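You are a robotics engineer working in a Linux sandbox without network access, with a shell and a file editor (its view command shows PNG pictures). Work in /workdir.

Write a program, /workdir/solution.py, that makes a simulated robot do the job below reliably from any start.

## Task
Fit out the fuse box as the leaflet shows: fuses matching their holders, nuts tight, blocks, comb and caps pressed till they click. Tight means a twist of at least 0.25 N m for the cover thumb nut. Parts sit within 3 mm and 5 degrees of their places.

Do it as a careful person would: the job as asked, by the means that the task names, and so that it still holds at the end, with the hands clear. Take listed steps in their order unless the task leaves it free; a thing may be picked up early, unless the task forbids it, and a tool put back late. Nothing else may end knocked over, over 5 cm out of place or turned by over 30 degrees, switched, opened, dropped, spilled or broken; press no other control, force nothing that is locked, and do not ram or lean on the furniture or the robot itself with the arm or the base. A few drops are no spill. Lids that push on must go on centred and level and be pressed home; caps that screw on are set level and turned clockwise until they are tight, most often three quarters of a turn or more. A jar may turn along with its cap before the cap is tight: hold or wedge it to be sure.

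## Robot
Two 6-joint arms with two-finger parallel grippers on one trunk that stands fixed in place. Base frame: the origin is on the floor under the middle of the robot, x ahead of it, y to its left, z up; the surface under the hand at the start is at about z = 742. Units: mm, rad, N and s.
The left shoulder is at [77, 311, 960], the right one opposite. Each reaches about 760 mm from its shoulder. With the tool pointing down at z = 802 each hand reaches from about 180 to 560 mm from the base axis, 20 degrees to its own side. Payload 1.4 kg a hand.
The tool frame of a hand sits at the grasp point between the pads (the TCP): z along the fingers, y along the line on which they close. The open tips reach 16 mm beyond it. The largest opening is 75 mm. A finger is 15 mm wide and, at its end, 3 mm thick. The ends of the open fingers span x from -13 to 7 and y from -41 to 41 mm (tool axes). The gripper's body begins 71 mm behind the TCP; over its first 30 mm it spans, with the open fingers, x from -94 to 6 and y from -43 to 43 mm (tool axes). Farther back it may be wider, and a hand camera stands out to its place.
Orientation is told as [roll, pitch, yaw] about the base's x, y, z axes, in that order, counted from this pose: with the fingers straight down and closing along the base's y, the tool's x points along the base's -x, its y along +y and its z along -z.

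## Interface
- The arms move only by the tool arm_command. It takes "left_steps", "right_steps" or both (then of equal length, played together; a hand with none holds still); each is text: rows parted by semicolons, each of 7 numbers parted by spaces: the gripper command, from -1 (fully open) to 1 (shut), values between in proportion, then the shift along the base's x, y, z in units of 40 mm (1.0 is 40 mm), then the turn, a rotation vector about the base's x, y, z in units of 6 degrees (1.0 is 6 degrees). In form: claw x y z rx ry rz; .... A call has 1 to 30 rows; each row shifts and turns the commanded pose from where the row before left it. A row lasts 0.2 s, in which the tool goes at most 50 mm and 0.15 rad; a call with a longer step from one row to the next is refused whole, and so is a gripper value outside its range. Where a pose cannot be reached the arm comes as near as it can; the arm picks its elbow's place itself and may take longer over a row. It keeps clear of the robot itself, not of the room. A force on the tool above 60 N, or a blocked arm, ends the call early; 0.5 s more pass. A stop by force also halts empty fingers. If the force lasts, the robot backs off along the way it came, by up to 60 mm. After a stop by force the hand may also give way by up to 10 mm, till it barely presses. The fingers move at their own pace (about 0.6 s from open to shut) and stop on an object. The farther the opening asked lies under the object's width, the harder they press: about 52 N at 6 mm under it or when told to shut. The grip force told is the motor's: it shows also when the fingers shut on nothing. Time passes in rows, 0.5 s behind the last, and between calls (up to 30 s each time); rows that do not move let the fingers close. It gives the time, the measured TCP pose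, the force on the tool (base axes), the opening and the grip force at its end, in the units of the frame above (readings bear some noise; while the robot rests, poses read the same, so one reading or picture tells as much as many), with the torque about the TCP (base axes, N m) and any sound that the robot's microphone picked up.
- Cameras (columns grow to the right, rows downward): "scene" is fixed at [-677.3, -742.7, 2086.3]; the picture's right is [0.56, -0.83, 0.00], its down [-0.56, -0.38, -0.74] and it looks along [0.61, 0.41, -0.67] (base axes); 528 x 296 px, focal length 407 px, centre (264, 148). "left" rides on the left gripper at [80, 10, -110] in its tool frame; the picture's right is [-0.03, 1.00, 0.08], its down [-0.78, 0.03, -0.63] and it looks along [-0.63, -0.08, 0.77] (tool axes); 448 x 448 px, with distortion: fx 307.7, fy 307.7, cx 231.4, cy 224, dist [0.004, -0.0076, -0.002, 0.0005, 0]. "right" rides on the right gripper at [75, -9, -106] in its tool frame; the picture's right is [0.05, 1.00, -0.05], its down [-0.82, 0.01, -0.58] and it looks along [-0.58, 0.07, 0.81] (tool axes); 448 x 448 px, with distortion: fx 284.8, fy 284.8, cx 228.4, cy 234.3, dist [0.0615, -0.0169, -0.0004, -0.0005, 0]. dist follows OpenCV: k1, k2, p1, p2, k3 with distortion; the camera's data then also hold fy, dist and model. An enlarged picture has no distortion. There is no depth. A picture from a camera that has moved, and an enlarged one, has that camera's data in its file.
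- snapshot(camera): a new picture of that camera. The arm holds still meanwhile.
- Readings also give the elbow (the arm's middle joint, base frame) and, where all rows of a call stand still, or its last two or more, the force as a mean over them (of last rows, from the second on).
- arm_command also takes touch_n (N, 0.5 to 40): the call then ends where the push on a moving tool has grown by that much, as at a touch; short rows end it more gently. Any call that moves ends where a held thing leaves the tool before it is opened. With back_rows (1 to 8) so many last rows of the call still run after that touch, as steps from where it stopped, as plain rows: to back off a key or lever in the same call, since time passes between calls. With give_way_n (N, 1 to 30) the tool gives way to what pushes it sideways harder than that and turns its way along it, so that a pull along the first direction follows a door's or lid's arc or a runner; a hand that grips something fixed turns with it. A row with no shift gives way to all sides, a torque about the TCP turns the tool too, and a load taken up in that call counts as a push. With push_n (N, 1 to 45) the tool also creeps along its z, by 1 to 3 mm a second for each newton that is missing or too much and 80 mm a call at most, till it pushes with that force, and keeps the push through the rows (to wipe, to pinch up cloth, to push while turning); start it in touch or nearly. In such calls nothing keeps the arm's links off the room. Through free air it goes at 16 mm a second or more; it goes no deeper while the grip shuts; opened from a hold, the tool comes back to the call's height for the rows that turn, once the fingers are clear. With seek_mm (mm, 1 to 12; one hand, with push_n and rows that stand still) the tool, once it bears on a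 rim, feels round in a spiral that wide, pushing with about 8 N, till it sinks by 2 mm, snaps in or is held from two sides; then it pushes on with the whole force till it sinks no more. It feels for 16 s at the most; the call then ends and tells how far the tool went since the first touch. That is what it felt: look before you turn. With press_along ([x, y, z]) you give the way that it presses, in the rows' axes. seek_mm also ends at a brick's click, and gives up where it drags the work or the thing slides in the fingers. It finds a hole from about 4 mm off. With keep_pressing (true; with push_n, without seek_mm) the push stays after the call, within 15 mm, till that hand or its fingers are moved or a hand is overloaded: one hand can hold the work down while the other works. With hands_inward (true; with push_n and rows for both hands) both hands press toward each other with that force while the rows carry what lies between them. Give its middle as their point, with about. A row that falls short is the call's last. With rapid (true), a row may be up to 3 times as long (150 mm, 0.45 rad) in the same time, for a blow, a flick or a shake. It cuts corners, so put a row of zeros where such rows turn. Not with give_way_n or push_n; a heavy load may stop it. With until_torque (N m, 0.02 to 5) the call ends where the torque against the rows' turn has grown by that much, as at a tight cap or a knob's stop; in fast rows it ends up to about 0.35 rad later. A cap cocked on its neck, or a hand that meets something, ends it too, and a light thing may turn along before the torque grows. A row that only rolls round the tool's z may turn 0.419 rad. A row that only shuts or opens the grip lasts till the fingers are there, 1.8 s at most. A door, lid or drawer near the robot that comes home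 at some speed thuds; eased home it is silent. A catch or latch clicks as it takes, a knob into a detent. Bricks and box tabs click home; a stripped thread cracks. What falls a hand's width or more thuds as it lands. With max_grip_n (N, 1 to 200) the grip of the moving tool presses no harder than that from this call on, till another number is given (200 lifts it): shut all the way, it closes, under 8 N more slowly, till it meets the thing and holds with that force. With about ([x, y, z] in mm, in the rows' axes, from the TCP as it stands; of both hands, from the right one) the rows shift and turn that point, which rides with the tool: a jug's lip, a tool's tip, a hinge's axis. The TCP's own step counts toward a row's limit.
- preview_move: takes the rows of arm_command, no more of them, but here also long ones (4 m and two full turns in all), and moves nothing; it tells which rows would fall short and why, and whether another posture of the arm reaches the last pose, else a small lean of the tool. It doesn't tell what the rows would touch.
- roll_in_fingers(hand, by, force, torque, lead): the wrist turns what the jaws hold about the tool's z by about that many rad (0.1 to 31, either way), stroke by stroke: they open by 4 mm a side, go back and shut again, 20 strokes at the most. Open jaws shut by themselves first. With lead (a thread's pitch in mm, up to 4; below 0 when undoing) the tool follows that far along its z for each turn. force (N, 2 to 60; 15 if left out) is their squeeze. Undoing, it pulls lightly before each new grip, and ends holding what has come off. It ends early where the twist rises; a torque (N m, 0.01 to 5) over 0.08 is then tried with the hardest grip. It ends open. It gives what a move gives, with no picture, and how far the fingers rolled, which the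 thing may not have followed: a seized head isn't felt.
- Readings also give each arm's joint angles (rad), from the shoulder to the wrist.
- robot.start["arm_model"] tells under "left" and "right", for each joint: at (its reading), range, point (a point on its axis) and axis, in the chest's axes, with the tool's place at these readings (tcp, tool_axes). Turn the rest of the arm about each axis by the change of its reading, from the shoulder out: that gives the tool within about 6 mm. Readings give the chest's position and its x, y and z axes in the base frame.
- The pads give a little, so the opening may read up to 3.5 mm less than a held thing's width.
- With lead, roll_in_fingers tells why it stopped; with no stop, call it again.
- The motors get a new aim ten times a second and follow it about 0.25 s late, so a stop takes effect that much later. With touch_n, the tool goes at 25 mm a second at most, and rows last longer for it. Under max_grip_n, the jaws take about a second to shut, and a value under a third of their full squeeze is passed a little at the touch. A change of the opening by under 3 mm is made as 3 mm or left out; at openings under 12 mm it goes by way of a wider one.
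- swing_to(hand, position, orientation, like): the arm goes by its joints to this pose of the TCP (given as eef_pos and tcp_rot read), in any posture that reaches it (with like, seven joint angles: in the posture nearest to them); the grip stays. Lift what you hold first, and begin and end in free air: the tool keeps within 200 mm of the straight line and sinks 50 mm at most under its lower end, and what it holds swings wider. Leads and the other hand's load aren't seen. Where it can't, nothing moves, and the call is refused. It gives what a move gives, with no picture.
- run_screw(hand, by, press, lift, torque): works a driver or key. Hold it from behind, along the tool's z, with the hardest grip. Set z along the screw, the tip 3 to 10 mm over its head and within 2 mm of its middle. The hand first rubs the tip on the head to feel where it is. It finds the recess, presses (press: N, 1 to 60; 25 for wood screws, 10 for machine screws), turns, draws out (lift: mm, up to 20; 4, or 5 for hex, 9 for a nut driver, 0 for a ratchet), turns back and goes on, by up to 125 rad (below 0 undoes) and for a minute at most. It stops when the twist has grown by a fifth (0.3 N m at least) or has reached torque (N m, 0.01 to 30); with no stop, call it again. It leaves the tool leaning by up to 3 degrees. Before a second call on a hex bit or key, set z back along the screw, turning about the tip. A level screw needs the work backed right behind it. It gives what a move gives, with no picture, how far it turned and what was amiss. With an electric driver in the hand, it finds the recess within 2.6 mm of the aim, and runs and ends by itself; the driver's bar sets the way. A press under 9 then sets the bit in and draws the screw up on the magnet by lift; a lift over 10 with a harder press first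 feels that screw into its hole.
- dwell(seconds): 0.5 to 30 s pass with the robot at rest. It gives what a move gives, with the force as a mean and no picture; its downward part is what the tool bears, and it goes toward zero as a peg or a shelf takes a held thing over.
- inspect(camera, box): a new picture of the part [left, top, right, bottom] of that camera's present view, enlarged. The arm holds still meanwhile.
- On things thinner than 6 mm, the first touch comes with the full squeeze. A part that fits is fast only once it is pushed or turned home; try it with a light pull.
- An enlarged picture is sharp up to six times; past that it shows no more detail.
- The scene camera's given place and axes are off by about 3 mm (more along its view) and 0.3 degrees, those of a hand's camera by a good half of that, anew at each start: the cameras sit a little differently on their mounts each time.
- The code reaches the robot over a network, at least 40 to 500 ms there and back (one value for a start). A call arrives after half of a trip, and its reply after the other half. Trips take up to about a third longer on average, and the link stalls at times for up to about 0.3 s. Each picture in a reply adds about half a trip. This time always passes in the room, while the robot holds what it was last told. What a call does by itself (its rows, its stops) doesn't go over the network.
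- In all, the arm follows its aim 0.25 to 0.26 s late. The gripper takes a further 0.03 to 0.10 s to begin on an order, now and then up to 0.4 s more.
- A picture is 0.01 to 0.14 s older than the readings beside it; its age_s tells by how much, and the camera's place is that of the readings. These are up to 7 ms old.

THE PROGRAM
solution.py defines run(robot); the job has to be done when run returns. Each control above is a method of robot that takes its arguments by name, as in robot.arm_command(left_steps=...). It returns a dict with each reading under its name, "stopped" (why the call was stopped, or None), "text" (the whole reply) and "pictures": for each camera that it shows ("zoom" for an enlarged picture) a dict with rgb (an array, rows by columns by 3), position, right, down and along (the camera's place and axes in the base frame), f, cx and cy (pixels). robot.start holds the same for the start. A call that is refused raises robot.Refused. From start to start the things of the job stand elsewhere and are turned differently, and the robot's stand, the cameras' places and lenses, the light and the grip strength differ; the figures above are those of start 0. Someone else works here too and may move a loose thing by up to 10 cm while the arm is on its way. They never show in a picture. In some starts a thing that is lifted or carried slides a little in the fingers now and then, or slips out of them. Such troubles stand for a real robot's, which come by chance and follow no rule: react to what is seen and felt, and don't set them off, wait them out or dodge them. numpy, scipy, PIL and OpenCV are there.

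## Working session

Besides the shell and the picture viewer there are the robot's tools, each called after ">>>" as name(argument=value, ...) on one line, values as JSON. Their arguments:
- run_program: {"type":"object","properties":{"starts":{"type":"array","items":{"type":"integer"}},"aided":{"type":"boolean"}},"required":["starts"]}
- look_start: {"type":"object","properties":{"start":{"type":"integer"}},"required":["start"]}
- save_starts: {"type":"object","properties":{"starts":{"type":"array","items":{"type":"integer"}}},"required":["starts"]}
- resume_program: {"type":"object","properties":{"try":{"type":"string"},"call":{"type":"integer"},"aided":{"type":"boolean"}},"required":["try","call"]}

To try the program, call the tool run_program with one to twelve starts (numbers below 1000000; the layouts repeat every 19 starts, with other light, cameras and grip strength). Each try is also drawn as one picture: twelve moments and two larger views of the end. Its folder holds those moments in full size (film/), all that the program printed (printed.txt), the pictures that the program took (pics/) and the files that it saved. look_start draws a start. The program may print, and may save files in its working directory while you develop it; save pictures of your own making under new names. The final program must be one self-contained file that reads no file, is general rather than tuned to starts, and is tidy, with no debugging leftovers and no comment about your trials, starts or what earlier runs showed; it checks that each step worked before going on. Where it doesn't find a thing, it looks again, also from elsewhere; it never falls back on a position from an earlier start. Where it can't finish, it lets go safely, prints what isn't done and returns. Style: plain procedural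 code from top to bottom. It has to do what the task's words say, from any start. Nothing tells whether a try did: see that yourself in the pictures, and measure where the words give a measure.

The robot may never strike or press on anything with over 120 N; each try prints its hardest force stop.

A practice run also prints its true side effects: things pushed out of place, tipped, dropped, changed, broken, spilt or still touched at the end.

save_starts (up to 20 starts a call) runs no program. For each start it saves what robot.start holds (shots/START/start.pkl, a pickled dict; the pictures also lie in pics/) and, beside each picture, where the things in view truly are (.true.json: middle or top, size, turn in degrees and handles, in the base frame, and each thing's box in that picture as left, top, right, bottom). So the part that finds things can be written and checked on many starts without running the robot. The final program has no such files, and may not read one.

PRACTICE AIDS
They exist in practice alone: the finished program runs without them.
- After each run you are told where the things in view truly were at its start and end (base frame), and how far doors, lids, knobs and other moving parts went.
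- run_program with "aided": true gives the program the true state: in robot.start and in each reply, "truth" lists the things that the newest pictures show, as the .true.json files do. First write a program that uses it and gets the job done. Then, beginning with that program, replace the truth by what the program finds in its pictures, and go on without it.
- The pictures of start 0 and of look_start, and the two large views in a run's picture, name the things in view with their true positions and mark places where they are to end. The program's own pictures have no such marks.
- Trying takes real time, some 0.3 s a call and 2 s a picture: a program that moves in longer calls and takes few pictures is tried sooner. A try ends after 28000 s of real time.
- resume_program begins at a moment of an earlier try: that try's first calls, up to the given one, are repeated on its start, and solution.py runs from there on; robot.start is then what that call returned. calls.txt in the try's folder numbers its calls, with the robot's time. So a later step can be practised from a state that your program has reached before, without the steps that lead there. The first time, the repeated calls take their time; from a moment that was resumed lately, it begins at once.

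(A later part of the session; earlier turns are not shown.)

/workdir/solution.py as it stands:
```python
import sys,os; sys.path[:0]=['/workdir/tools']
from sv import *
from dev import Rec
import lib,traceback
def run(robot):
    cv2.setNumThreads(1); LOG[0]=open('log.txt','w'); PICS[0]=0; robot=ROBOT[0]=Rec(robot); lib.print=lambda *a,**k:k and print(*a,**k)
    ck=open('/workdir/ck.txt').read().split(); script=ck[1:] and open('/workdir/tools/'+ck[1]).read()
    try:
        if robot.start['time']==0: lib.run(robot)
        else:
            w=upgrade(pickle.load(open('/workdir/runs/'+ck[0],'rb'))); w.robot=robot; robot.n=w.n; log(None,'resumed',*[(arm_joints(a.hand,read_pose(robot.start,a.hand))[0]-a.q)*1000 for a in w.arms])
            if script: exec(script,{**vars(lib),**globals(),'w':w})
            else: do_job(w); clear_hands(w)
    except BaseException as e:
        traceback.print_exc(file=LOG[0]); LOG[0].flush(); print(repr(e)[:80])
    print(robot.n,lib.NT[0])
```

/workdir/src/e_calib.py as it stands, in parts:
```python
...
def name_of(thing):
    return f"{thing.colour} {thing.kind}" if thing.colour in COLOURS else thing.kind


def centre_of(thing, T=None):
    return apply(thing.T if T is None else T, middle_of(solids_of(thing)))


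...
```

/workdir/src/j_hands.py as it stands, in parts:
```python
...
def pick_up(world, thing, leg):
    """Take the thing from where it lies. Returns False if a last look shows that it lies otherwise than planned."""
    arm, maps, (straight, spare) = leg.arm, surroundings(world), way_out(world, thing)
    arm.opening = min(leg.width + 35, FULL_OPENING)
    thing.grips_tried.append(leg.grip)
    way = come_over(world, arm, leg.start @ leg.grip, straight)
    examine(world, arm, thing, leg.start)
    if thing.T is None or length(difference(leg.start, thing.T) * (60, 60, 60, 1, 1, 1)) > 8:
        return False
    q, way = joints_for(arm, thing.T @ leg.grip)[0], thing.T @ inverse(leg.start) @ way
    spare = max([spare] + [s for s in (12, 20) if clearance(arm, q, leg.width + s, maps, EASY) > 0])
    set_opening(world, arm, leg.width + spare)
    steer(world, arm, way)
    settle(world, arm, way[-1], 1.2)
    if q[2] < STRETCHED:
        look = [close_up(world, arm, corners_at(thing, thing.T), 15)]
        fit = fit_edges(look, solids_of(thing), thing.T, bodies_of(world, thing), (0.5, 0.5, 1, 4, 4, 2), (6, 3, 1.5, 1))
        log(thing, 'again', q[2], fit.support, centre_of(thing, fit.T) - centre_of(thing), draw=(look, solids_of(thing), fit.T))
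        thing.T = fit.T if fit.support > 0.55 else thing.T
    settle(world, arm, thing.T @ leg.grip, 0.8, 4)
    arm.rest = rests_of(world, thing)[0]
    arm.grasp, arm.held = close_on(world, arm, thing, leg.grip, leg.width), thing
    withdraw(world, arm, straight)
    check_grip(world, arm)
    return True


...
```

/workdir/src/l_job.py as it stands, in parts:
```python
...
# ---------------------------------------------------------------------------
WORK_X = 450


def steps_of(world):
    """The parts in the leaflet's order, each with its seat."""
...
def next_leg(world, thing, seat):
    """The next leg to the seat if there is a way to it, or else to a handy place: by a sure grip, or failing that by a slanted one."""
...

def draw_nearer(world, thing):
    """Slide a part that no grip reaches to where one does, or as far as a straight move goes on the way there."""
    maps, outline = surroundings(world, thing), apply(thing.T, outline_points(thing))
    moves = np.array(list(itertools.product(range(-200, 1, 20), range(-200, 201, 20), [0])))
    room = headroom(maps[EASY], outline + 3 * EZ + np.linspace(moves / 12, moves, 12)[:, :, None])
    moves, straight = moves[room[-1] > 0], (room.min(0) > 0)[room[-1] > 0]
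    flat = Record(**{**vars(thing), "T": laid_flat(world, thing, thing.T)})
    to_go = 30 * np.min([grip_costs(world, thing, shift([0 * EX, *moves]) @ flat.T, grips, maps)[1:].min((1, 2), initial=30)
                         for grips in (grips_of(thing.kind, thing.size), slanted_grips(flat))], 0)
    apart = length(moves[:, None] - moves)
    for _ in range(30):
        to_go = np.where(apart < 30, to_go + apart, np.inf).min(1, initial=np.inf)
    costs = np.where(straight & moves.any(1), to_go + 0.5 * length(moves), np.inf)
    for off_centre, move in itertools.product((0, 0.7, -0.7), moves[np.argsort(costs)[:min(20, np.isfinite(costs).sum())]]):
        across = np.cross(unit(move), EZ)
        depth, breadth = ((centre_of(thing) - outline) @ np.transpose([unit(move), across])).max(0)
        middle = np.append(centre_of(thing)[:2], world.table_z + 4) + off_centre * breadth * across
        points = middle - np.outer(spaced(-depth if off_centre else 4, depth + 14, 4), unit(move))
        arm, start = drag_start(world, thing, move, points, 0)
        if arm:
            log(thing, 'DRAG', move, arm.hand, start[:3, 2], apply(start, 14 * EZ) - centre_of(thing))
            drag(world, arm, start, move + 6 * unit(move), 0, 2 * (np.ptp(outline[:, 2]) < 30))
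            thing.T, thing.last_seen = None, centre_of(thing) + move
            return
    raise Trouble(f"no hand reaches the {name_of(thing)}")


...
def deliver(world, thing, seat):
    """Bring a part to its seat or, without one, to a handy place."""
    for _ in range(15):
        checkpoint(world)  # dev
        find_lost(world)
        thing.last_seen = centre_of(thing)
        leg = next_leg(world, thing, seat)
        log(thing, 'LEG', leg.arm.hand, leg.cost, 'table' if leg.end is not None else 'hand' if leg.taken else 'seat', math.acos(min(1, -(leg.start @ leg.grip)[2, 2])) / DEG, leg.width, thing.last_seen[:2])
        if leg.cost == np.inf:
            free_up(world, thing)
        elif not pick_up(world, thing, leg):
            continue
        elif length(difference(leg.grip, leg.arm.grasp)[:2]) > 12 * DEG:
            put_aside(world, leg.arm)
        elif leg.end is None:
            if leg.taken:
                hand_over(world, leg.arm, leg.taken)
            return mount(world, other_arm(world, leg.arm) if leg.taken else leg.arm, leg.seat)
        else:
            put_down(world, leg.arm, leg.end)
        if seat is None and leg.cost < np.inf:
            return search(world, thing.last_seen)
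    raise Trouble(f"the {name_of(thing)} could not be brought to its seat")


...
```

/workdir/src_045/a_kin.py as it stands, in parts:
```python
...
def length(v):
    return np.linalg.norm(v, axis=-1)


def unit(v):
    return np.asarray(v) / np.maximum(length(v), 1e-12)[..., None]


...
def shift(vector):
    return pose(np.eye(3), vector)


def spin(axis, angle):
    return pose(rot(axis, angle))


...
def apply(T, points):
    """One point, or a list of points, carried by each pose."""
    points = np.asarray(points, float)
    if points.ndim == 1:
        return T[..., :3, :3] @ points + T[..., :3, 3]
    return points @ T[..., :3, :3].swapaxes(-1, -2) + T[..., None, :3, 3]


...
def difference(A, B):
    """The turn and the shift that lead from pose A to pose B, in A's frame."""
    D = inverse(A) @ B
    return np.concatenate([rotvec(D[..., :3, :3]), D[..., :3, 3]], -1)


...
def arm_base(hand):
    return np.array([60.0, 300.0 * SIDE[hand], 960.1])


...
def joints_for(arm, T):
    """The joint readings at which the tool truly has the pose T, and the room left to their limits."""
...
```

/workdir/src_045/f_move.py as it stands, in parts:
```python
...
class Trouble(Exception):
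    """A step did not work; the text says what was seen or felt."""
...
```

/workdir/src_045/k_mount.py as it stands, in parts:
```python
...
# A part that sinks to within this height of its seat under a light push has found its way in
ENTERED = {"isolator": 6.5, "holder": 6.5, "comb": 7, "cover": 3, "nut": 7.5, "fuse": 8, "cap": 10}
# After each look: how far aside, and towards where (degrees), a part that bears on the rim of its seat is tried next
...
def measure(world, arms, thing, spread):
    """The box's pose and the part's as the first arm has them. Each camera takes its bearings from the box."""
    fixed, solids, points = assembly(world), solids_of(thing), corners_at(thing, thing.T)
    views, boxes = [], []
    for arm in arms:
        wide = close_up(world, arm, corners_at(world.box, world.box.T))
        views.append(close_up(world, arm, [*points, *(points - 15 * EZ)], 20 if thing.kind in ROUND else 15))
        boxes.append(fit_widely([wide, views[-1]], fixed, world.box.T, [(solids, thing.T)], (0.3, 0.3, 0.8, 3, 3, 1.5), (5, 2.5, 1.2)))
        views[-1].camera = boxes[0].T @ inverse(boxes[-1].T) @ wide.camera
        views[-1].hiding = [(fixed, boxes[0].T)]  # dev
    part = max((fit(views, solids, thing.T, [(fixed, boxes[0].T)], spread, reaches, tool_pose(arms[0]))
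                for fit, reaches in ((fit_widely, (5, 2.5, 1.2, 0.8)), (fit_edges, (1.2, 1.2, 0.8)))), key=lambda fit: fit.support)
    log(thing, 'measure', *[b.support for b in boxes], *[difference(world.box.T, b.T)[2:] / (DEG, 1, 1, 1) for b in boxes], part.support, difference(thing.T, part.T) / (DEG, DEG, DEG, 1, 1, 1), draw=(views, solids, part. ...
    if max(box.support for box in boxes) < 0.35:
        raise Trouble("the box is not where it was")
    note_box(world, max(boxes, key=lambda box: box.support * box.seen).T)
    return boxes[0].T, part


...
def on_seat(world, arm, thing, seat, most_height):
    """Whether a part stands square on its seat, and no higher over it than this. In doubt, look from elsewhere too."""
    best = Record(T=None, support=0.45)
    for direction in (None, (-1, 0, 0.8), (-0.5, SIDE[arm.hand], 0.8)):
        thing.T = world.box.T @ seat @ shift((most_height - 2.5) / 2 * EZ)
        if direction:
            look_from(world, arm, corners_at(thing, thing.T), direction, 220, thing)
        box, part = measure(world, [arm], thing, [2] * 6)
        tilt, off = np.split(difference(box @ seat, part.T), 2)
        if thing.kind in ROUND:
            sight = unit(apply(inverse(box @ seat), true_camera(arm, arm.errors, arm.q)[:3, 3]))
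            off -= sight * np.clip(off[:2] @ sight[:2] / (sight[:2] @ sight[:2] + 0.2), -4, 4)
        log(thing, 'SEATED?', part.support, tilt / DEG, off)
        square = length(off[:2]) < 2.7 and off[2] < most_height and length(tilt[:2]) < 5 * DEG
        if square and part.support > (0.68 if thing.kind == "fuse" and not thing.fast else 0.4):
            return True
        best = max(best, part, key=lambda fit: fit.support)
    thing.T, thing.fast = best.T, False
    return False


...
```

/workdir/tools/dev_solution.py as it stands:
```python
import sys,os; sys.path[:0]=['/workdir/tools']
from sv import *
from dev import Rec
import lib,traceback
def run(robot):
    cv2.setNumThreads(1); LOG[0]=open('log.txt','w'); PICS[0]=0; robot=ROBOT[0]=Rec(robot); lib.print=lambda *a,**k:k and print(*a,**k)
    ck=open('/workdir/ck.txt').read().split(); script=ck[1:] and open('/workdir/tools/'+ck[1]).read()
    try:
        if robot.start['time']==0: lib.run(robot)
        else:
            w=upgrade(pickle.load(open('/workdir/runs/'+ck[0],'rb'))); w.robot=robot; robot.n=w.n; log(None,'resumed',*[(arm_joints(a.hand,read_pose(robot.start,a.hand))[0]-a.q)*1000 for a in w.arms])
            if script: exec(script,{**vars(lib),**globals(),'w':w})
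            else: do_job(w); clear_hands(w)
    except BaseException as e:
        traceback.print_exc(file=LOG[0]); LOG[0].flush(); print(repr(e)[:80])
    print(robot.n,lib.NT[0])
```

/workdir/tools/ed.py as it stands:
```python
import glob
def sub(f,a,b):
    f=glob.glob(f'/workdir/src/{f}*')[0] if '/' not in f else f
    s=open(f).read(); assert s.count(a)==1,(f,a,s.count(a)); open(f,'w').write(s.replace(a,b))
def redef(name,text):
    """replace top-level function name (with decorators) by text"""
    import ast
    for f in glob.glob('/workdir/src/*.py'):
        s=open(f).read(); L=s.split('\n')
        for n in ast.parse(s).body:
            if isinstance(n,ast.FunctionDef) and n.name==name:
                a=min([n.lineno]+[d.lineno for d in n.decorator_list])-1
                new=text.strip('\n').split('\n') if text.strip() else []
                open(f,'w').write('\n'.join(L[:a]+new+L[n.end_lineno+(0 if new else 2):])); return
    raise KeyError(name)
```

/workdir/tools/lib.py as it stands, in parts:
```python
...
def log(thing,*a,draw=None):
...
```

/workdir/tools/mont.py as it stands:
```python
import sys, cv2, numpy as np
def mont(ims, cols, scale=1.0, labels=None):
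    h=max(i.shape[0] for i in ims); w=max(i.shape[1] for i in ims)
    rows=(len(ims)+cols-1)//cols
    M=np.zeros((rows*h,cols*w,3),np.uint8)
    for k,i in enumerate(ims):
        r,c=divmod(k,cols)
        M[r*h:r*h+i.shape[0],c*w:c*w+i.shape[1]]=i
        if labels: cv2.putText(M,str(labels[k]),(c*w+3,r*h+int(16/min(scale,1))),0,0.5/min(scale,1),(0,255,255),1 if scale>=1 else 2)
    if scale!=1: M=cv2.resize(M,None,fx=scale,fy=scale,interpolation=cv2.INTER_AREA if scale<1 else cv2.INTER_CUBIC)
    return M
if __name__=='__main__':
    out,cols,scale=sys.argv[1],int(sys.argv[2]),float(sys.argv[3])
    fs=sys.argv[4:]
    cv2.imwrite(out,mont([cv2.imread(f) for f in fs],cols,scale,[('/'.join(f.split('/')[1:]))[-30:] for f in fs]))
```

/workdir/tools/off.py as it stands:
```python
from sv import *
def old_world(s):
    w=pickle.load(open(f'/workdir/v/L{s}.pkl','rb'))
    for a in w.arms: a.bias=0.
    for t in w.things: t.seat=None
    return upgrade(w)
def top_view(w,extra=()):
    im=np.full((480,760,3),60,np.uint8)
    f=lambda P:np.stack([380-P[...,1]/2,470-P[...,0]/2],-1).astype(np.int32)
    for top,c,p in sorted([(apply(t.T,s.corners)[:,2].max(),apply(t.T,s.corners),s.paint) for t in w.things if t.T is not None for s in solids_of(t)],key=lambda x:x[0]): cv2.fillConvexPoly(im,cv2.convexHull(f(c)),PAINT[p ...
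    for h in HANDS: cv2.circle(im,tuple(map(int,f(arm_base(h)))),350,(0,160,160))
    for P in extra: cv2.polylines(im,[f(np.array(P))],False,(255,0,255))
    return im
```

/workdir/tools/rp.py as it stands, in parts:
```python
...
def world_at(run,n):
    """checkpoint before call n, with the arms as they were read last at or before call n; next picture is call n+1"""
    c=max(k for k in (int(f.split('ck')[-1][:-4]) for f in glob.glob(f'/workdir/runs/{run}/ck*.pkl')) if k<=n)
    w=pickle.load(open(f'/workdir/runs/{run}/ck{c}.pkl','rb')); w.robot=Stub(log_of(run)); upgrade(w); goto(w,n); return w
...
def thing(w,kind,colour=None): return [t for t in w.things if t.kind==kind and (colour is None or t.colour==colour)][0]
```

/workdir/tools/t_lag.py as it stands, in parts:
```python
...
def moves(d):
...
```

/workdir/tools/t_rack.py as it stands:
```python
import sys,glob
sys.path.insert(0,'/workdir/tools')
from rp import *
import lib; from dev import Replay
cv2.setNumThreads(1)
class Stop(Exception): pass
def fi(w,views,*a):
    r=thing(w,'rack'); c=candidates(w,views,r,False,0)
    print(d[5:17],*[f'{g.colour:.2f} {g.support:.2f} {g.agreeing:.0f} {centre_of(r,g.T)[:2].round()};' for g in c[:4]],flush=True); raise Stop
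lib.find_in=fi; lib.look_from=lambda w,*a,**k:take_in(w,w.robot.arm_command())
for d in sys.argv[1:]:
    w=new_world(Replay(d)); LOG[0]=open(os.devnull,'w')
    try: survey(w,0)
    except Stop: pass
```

View /tmp/a.png

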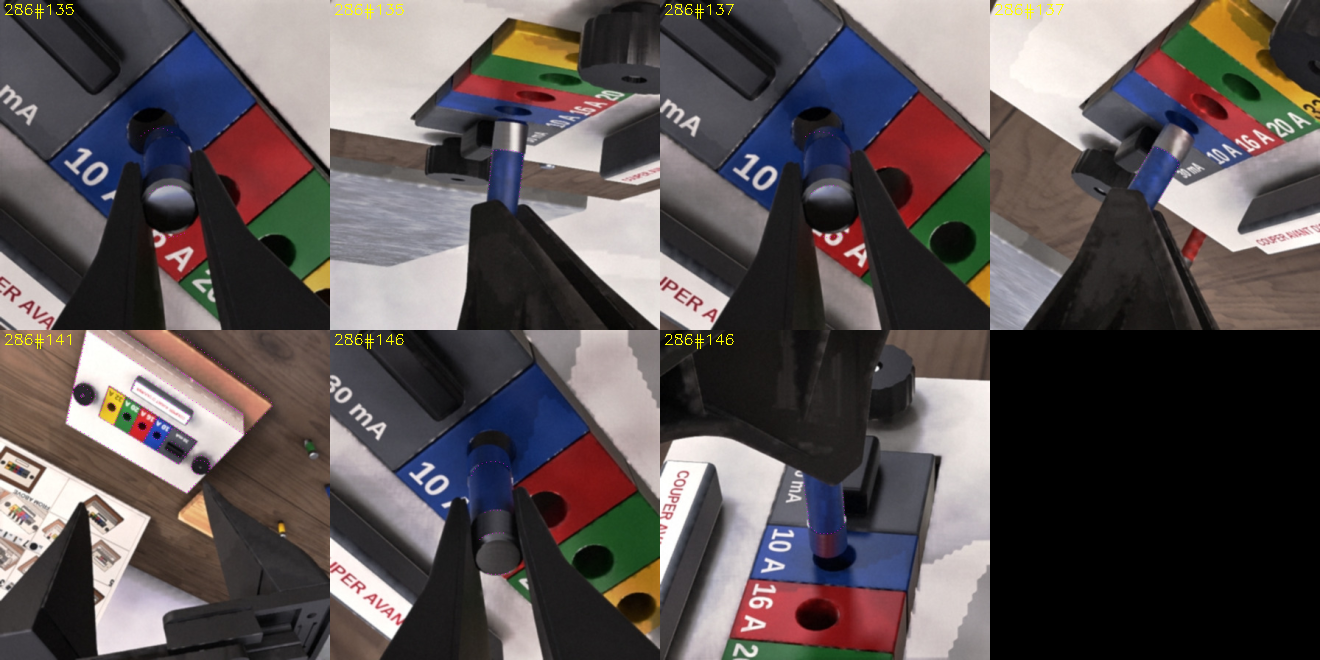

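```bash
cd /workdir && python3 - <<'E'
import sys; sys.path.insert(0,'tools')
from ed import *
sub('k_','"nut": 7.5, "fuse": 8,','"nut": 7.5, "fuse": 14,')
sub('k_','''    log(thing, 'measure',''','''    if thing.kind in ROUND:
        part.T = part.T @ spin(EZ, -difference(thing.T, part.T)[2])
    log(thing, 'measure',''')
sub('l_','''    """Slide a part that no grip reaches to where one does, or as far as a straight move goes on the way there."""''',
'''    """Slide a part to where it is easier to grip, or as far as a straight move goes that way. Returns False if no hand can."""''')
sub('l_','''            thing.T, thing.last_seen = None, centre_of(thing) + move
            return
    raise Trouble(f"no hand reaches the {name_of(thing)}")
''','''            thing.T, thing.last_seen = None, centre_of(thing) + move
            return True
    return False
''')
sub('l_','''    draw_nearer(world, thing)


def deliver''','''    if not draw_nearer(world, thing):
        raise Trouble(f"no hand reaches the {name_of(thing)}")


def deliver''')
sub('l_','''        elif not pick_up(world, thing, leg):
            continue
''','''        elif thing.kind == "comb" and length((thing.last_seen - arm_base(leg.arm.hand))[:2]) > FAR and draw_nearer(world, thing):
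            continue
        elif not pick_up(world, thing, leg):
            continue
''')
sub('l_','''WORK_X = 450
''','''WORK_X = 450
# Farther from the shoulder than this, a grip that misses the comb could push it out of reach
FAR = 680
''')
sub('j_','if q[2] < STRETCHED:','if q[2] < STRETCHED + 0.3:')
E
cat > /tmp/t7.py <<'E'
import sys; sys.path[:0]=['/workdir/tools']
from rp import *
import lib,time
lib.log=lambda *a,**k:None
def dr(w,a,s,m,o,p):
    global M; M=m-6*unit(m); print('  drag',m.round(),a.hand,s[:3,2].round(2),s[:3,1].round(2),p,'q2',joints_for(a,s)[0][2].round(2),apply(s,14*EZ)-centre_of(t))
lib.drag=dr
for run,n in (('045_start294',372),('044_start275',327),('045_start298',264),('045_start290',371)):
    w=world_at(run,n); t=thing(w,'comb'); print(run)
    if '294' in run: thing(w,'rack').T=thing(world_at('044_start275',327),'rack').T
    for k in range(5):
        T=t.T; leg=next_leg(w,t,None); d=length((centre_of(t)-arm_base('left'))[:2]); print(centre_of(t)[:2].round(),round(d),leg.cost)
        if d<680 and leg.cost<np.inf or not draw_nearer(w,t): break
        t.T=shift(M)@T
E
python3 /tmp/t7.py
```

```text
045_start294
[773. 290.] 713 12.424845459803866
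  drag [-26.   0.   0.] left [ 0.79  0.21 -0.57] [-0.55 -0.15 -0.82] 2 q2 0.83 [19.58  0.    6.  ]
[753. 290.] 693 9.418885105528021
  drag [ 0. 26.  0.] left [ 0.62  0.17 -0.77] [-0.74 -0.2  -0.64] 2 q2 0.8 [  0.   -30.8   -0.69]
[753. 310.] 693 9.419392678945913
  drag [ 0. 26.  0.] left [ 0.62  0.17 -0.77] [-0.74 -0.2  -0.64] 2 q2 0.82 [  0.   -30.8   -0.69]
[753. 330.] 693 8.862807282611232
  drag [  0. -26.   0.] left [ 0.71 -0.   -0.71] [ 0.71 -0.    0.71] 2 q2 0.93 [ 0.   41.21 -0.62]
[753. 310.] 693 9.419392678945913
  drag [ 0. 26.  0.] left [ 0.62  0.17 -0.77] [-0.74 -0.2  -0.64] 2 q2 0.82 [  0.   -30.8   -0.69]
044_start275
[772. 289.] 712 9.993250682668315
  drag [-26.   0.   0.] left [ 0.79  0.21 -0.57] [-0.55 -0.15 -0.82] 2 q2 0.77 [23.44  0.    6.02]
[752. 289.] 692 8.977226299400726
  drag [ 0. 26.  0.] left [ 0.62  0.17 -0.77] [-0.74 -0.2  -0.64] 2 q2 0.8 [  0.   -26.99  -0.67]
[752. 309.] 692 9.070174672635158
  drag [ 0. 26.  0.] left [ 0.62  0.17 -0.77] [-0.74 -0.2  -0.64] 2 q2 0.82 [  0.   -26.99  -0.67]
[752. 329.] 693 7.452961613475583
  drag [  0. -26.   0.] left [ 0.71 -0.   -0.71] [ 0.71 -0.    0.71] 2 q2 0.92 [ 0.   41.21 -0.6 ]
[752. 309.] 692 9.070174672635158
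  drag [ 0. 26.  0.] left [ 0.62  0.17 -0.77] [-0.74 -0.2  -0.64] 2 q2 0.82 [  0.   -26.99  -0.67]
045_start298
[752. 338.] 693 9.090122532196126
  drag [-23.  45.   0.] left [ 0.71 -0.04 -0.71] [ 0.71 -0.04  0.71] 2 q2 0.63 [ 11.98 -23.95  -0.26]
[732. 378.] 677 7.255466931289779
045_start290
[785. 380.] 729 inf
  drag [-22.  66.   0.] left [ 0.8  -0.16 -0.57] [0.59 0.14 0.79] 2 q2 0.63 [  8.38 -25.15   7.  ]
[765. 440.] 718 inf
  drag [-66.  22.   0.] left [ 0.85  0.17 -0.5 ] [-0.49 -0.1  -0.87] 2 q2 0.63 [27.56 -9.19  4.21]
[705. 460.] 664 9.130621634657828
```

```bash
cd /workdir && python3 - <<'E'
import sys; sys.path.insert(0,'tools')
from ed import *
sub('l_','''    apart = length(moves[:, None] - moves)
''','''    to_go, apart = to_go + 300 * is_far(centre_of(thing) + moves), length(moves[:, None] - moves)
''')
sub('l_','''        elif thing.kind == "comb" and length((thing.last_seen - arm_base(leg.arm.hand))[:2]) > FAR and draw_nearer(world, thing):''',
'''        elif thing.kind == "comb" and legs < 5 and is_far(thing.last_seen) and draw_nearer(world, thing):''')
sub('l_','    for _ in range(15):\n','    for legs in range(15):\n')
sub('l_','''# Farther from the shoulder than this, a grip that misses the comb could push it out of reach
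FAR = 680
''','')
sub('l_','''def draw_nearer(''','''def is_far(places):
    """Whether a grip that misses a flat thing at these places could push it out of reach."""
    return np.min([length((places - arm_base(hand))[..., :2]) for hand in HANDS], 0) > 680


def draw_nearer(''')
E
python3 /tmp/t7.py
```

```text
045_start294
[773. 290.] 713 12.424845459803866
  drag [-26.   0.   0.] left [ 0.79  0.21 -0.57] [-0.55 -0.15 -0.82] 2 q2 0.83 [19.58  0.    6.  ]
[753. 290.] 693 9.418885105528021
  drag [ 0. 26.  0.] left [ 0.62  0.17 -0.77] [-0.74 -0.2  -0.64] 2 q2 0.8 [  0.   -30.8   -0.69]
[753. 310.] 693 9.419392678945913
  drag [ 0. 26.  0.] left [ 0.62  0.17 -0.77] [-0.74 -0.2  -0.64] 2 q2 0.82 [  0.   -30.8   -0.69]
[753. 330.] 693 8.862807282611232
  drag [  0. -26.   0.] left [ 0.71 -0.   -0.71] [ 0.71 -0.    0.71] 2 q2 0.93 [ 0.   41.21 -0.62]
[753. 310.] 693 9.419392678945913
  drag [ 0. 26.  0.] left [ 0.62  0.17 -0.77] [-0.74 -0.2  -0.64] 2 q2 0.82 [  0.   -30.8   -0.69]
044_start275
[772. 289.] 712 9.993250682668315
  drag [-26.   0.   0.] left [ 0.79  0.21 -0.57] [-0.55 -0.15 -0.82] 2 q2 0.77 [23.44  0.    6.02]
[752. 289.] 692 8.977226299400726
  drag [ 0. 26.  0.] left [ 0.62  0.17 -0.77] [-0.74 -0.2  -0.64] 2 q2 0.8 [  0.   -26.99  -0.67]
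[752. 309.] 692 9.070174672635158
  drag [ 0. 26.  0.] left [ 0.62  0.17 -0.77] [-0.74 -0.2  -0.64] 2 q2 0.82 [  0.   -26.99  -0.67]
[752. 329.] 693 7.452961613475583
  drag [  0. -26.   0.] left [ 0.71 -0.   -0.71] [ 0.71 -0.    0.71] 2 q2 0.92 [ 0.   41.21 -0.6 ]
[752. 309.] 692 9.070174672635158
  drag [ 0. 26.  0.] left [ 0.62  0.17 -0.77] [-0.74 -0.2  -0.64] 2 q2 0.82 [  0.   -26.99  -0.67]
045_start298
[752. 338.] 693 9.090122532196126
  drag [-23.  45.   0.] left [ 0.71 -0.04 -0.71] [ 0.71 -0.04  0.71] 2 q2 0.63 [ 11.98 -23.95  -0.26]
[732. 378.] 677 7.255466931289779
045_start290
[785. 380.] 729 inf
  drag [-22.  66.   0.] left [ 0.8  -0.16 -0.57] [0.59 0.14 0.79] 2 q2 0.63 [  8.38 -25.15   7.  ]
[765. 440.] 718 inf
  drag [-66.  22.   0.] left [ 0.85  0.17 -0.5 ] [-0.49 -0.1  -0.87] 2 q2 0.63 [27.56 -9.19  4.21]
[705. 460.] 664 9.130621634657828
```

```bash
cd /workdir && python3 - <<'E'
import sys; sys.path.insert(0,'tools')
from ed import *
sub('l_','def draw_nearer(world, thing):','def draw_nearer(world, thing, least):')
sub('l_','''    """Slide a part to where it is easier to grip, or as far as a straight move goes that way. Returns False if no hand can."""''',
'''    """Slide a part at least this much nearer: to where it is easier to grip, or as far as a straight move goes that way.
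    Returns False if no hand can."""''')
sub('l_','straight & moves.any(1), to_go','straight & moves.any(1) & (moves[:, 0] <= -least), to_go')
sub('l_','if not draw_nearer(world, thing):','if not draw_nearer(world, thing, 0):')
sub('l_','and draw_nearer(world, thing):','and draw_nearer(world, thing, 20):')
E
sed -i 's/draw_nearer(w,t)/draw_nearer(w,t,20*(leg.cost<np.inf))/' /tmp/t7.py; python3 /tmp/t7.py | cut -c1-60 & python3 tools/dry.py $(cat v/cks3.txt) 2>&1 | tail -25 | cut -c1-200; wait
```

```text
045_start294
[773. 290.] 713 12.424845459803866
  drag [-26.   0.   0.] left [ 0.79  0.21 -0.57] [-0.55 -0.1
[753. 290.] 693 9.418885105528021
044_start275
[772. 289.] 712 9.993250682668315
  drag [-26.   0.   0.] left [ 0.79  0.21 -0.57] [-0.55 -0.1
[752. 289.] 692 8.977226299400726
045_start298
[752. 338.] 693 9.090122532196126
  drag [-23.  45.   0.] left [ 0.71 -0.04 -0.71] [ 0.71 -0.0
[732. 378.] 677 7.255466931289779
045_start290
[785. 380.] 729 inf
  drag [-22.  66.   0.] left [ 0.8  -0.16 -0.57] [0.59 0.14 
[765. 440.] 718 inf
  drag [-66.  22.   0.] left [ 0.85  0.17 -0.5 ] [-0.49 -0.1
[705. 460.] 664 9.130621634657828
228 [545. -49.] 31 DRAGbox[545. -49.][-99.   6.]10z29 comL46s!60 com:(5.1) DRAGbox[450. -43.][99. -6.]25z7
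229 [534.  79.] 29 DRAGbox[534.  79.][-88.   0.]5z30 comL38s com:(6.0) nut:e87/35 DRAGbox[450.  79.][88. -0.]25z8
230 [512. 121.] 22 DRAGbox[512. 121.][-66.  -4.]5z28 com:e75/40 com:(7.7) DRAGbox[450. 117.][66.  4.]25z7
231 [598. 126.] 31 DRAGbox[598. 126.][-152.  -18.]15z29 DRAGyhol[665. 607.][-66. -22.]50z16 covR15!68 capR54s!74 com:(4.9) capR50!68 DRAGbox[450. 108.][152.  18.]25z7
232 [580. -37.] 27 DRAGbox[580. -37.][-134.   25.]20z27 rfusR56s!64 DRAGyhol[765. 249.][-44. -44.]60z20 yhol:e85/20 com:e86/10 com:(5.7) nut:e87/20 DRAGbox[450. -12.][134. -25.]25z7
233 [601.  21.] 33 DRAGbox[601.  21.][-155.    4.]25z28 bfusL58s!57 DRAGcom[783. 378.][-64.  85.]60z12 DRAGcom[723. 458.][-46.   0.]45z5 comL25s com:(5.4) nut:e87/25 DRAGbox[450.  24.][155.  -4.]25z7
234 [552.  41.] 32 DRAGbox[552.  41.][-106.  -10.]15z28 nutR52s yhol:e89/10 com:(5.3) yfus:e86/5 cap:e88/5 DRAGbox[450.  31.][106.  10.]25z7
236 [533.  -6.] 31 DRAGbox[533.  -6.][-87.  28.]15z26 isoL47s rfusL50!58 yhol:e88/10 com:(5.6) nut:e82/25 DRAGbox[450.  20.][ 87. -28.]25z7
240 [534. -19.] 28 DRAGbox[534. -19.][-88.  -4.]10z29 capR54s!73 capR50!48 rhol:e86/10 com:e89/20 com:(5.6) DRAGbox[450. -23.][88.  4.]25z7
282 [507. 101.] 27 DRAGbox[507. 101.][-61. -14.]5z27 com:e72/40 com:(8.2) cov:e89/15 DRAGbox[450.  88.][61. 14.]25z7
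245 [ 571. -102.] 32 DRAGbox[ 571. -102.][-125.   29.]10z26 DRAGghol[760. 429.][-106.  -42.]65z26 DRAGcom[761. 200.][-45.  23.]50z9 rhol:e88/30 ghol:e78/30 ghol:(3.0) com:(5.4) gfus:e75/15 DRAGbox[450
256 [583.  22.] 33 DRAGbox[583.  22.][-137.   -1.]20z29 DRAGnut[741. -78.][-85. -43.]60z19 DRAGcom[776. 289.][-26.   0.]55z11 comL46s com:(5.6) cap:e78/5 cap:(2.7) DRAGbox[450.  21.][137.   1.]25z7
273 [496. -46.] 27 DRAGbox[496. -46.][-49.  23.]5z26 comL51s bhol:e89/10 rhol:e89/15 yhol:e84/20 com:(5.7) DRAGbox[450. -25.][ 49. -23.]5z7
276 [498. -43.] 24 DRAGbox[498. -43.][-52.  -2.]5z26 comL42s com:(5.0) rfus:e87/15 DRAGbox[450. -45.][52.  2.]25z7
277 [513. -12.] 29 DRAGbox[513. -12.][-67.  -6.]10z26 comL15s yholL52s com:(4.9) DRAGbox[450. -17.][67.  6.]25z7
279 [510.  63.] 28 DRAGbox[510.  63.][-64.   2.]5z27 DRAGcom[754. 338.][-26.   0.]50z7 comL47s yhol:e89/5 com:e87/30 com:(6.0) cap:e87/0 DRAGbox[450.  65.][64. -2.]25z7
280 [512. -36.] 26 DRAGbox[512. -36.][-66.   4.]5z28 DRAGcom[766. 323.][-46.   0.]60z7 bhol:e89/10 rhol:e89/15 com:(5.3) gfus:e86/10 DRAGbox[450. -33.][66. -4.]25z7
281 [524.  27.] 26 DRAGbox[524.  27.][-78.   7.]10z28 comR42s bfusL50!56 ghol:e89/5 yhol:e88/10 com:(4.9) DRAGbox[450.  33.][78. -7.]25z7
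246 [553. -97.] 27 DRAGbox[553. -97.][-107.    2.]10z27 iso:e88/15 rhol:e80/25 com:(4.8) DRAGbox[450. -94.][107.  -2.]30z7
```

```bash
cd /workdir && cp -r src src_046
cat ck.txt; diff solution.py tools/dev_solution.py
```

```text
-
```

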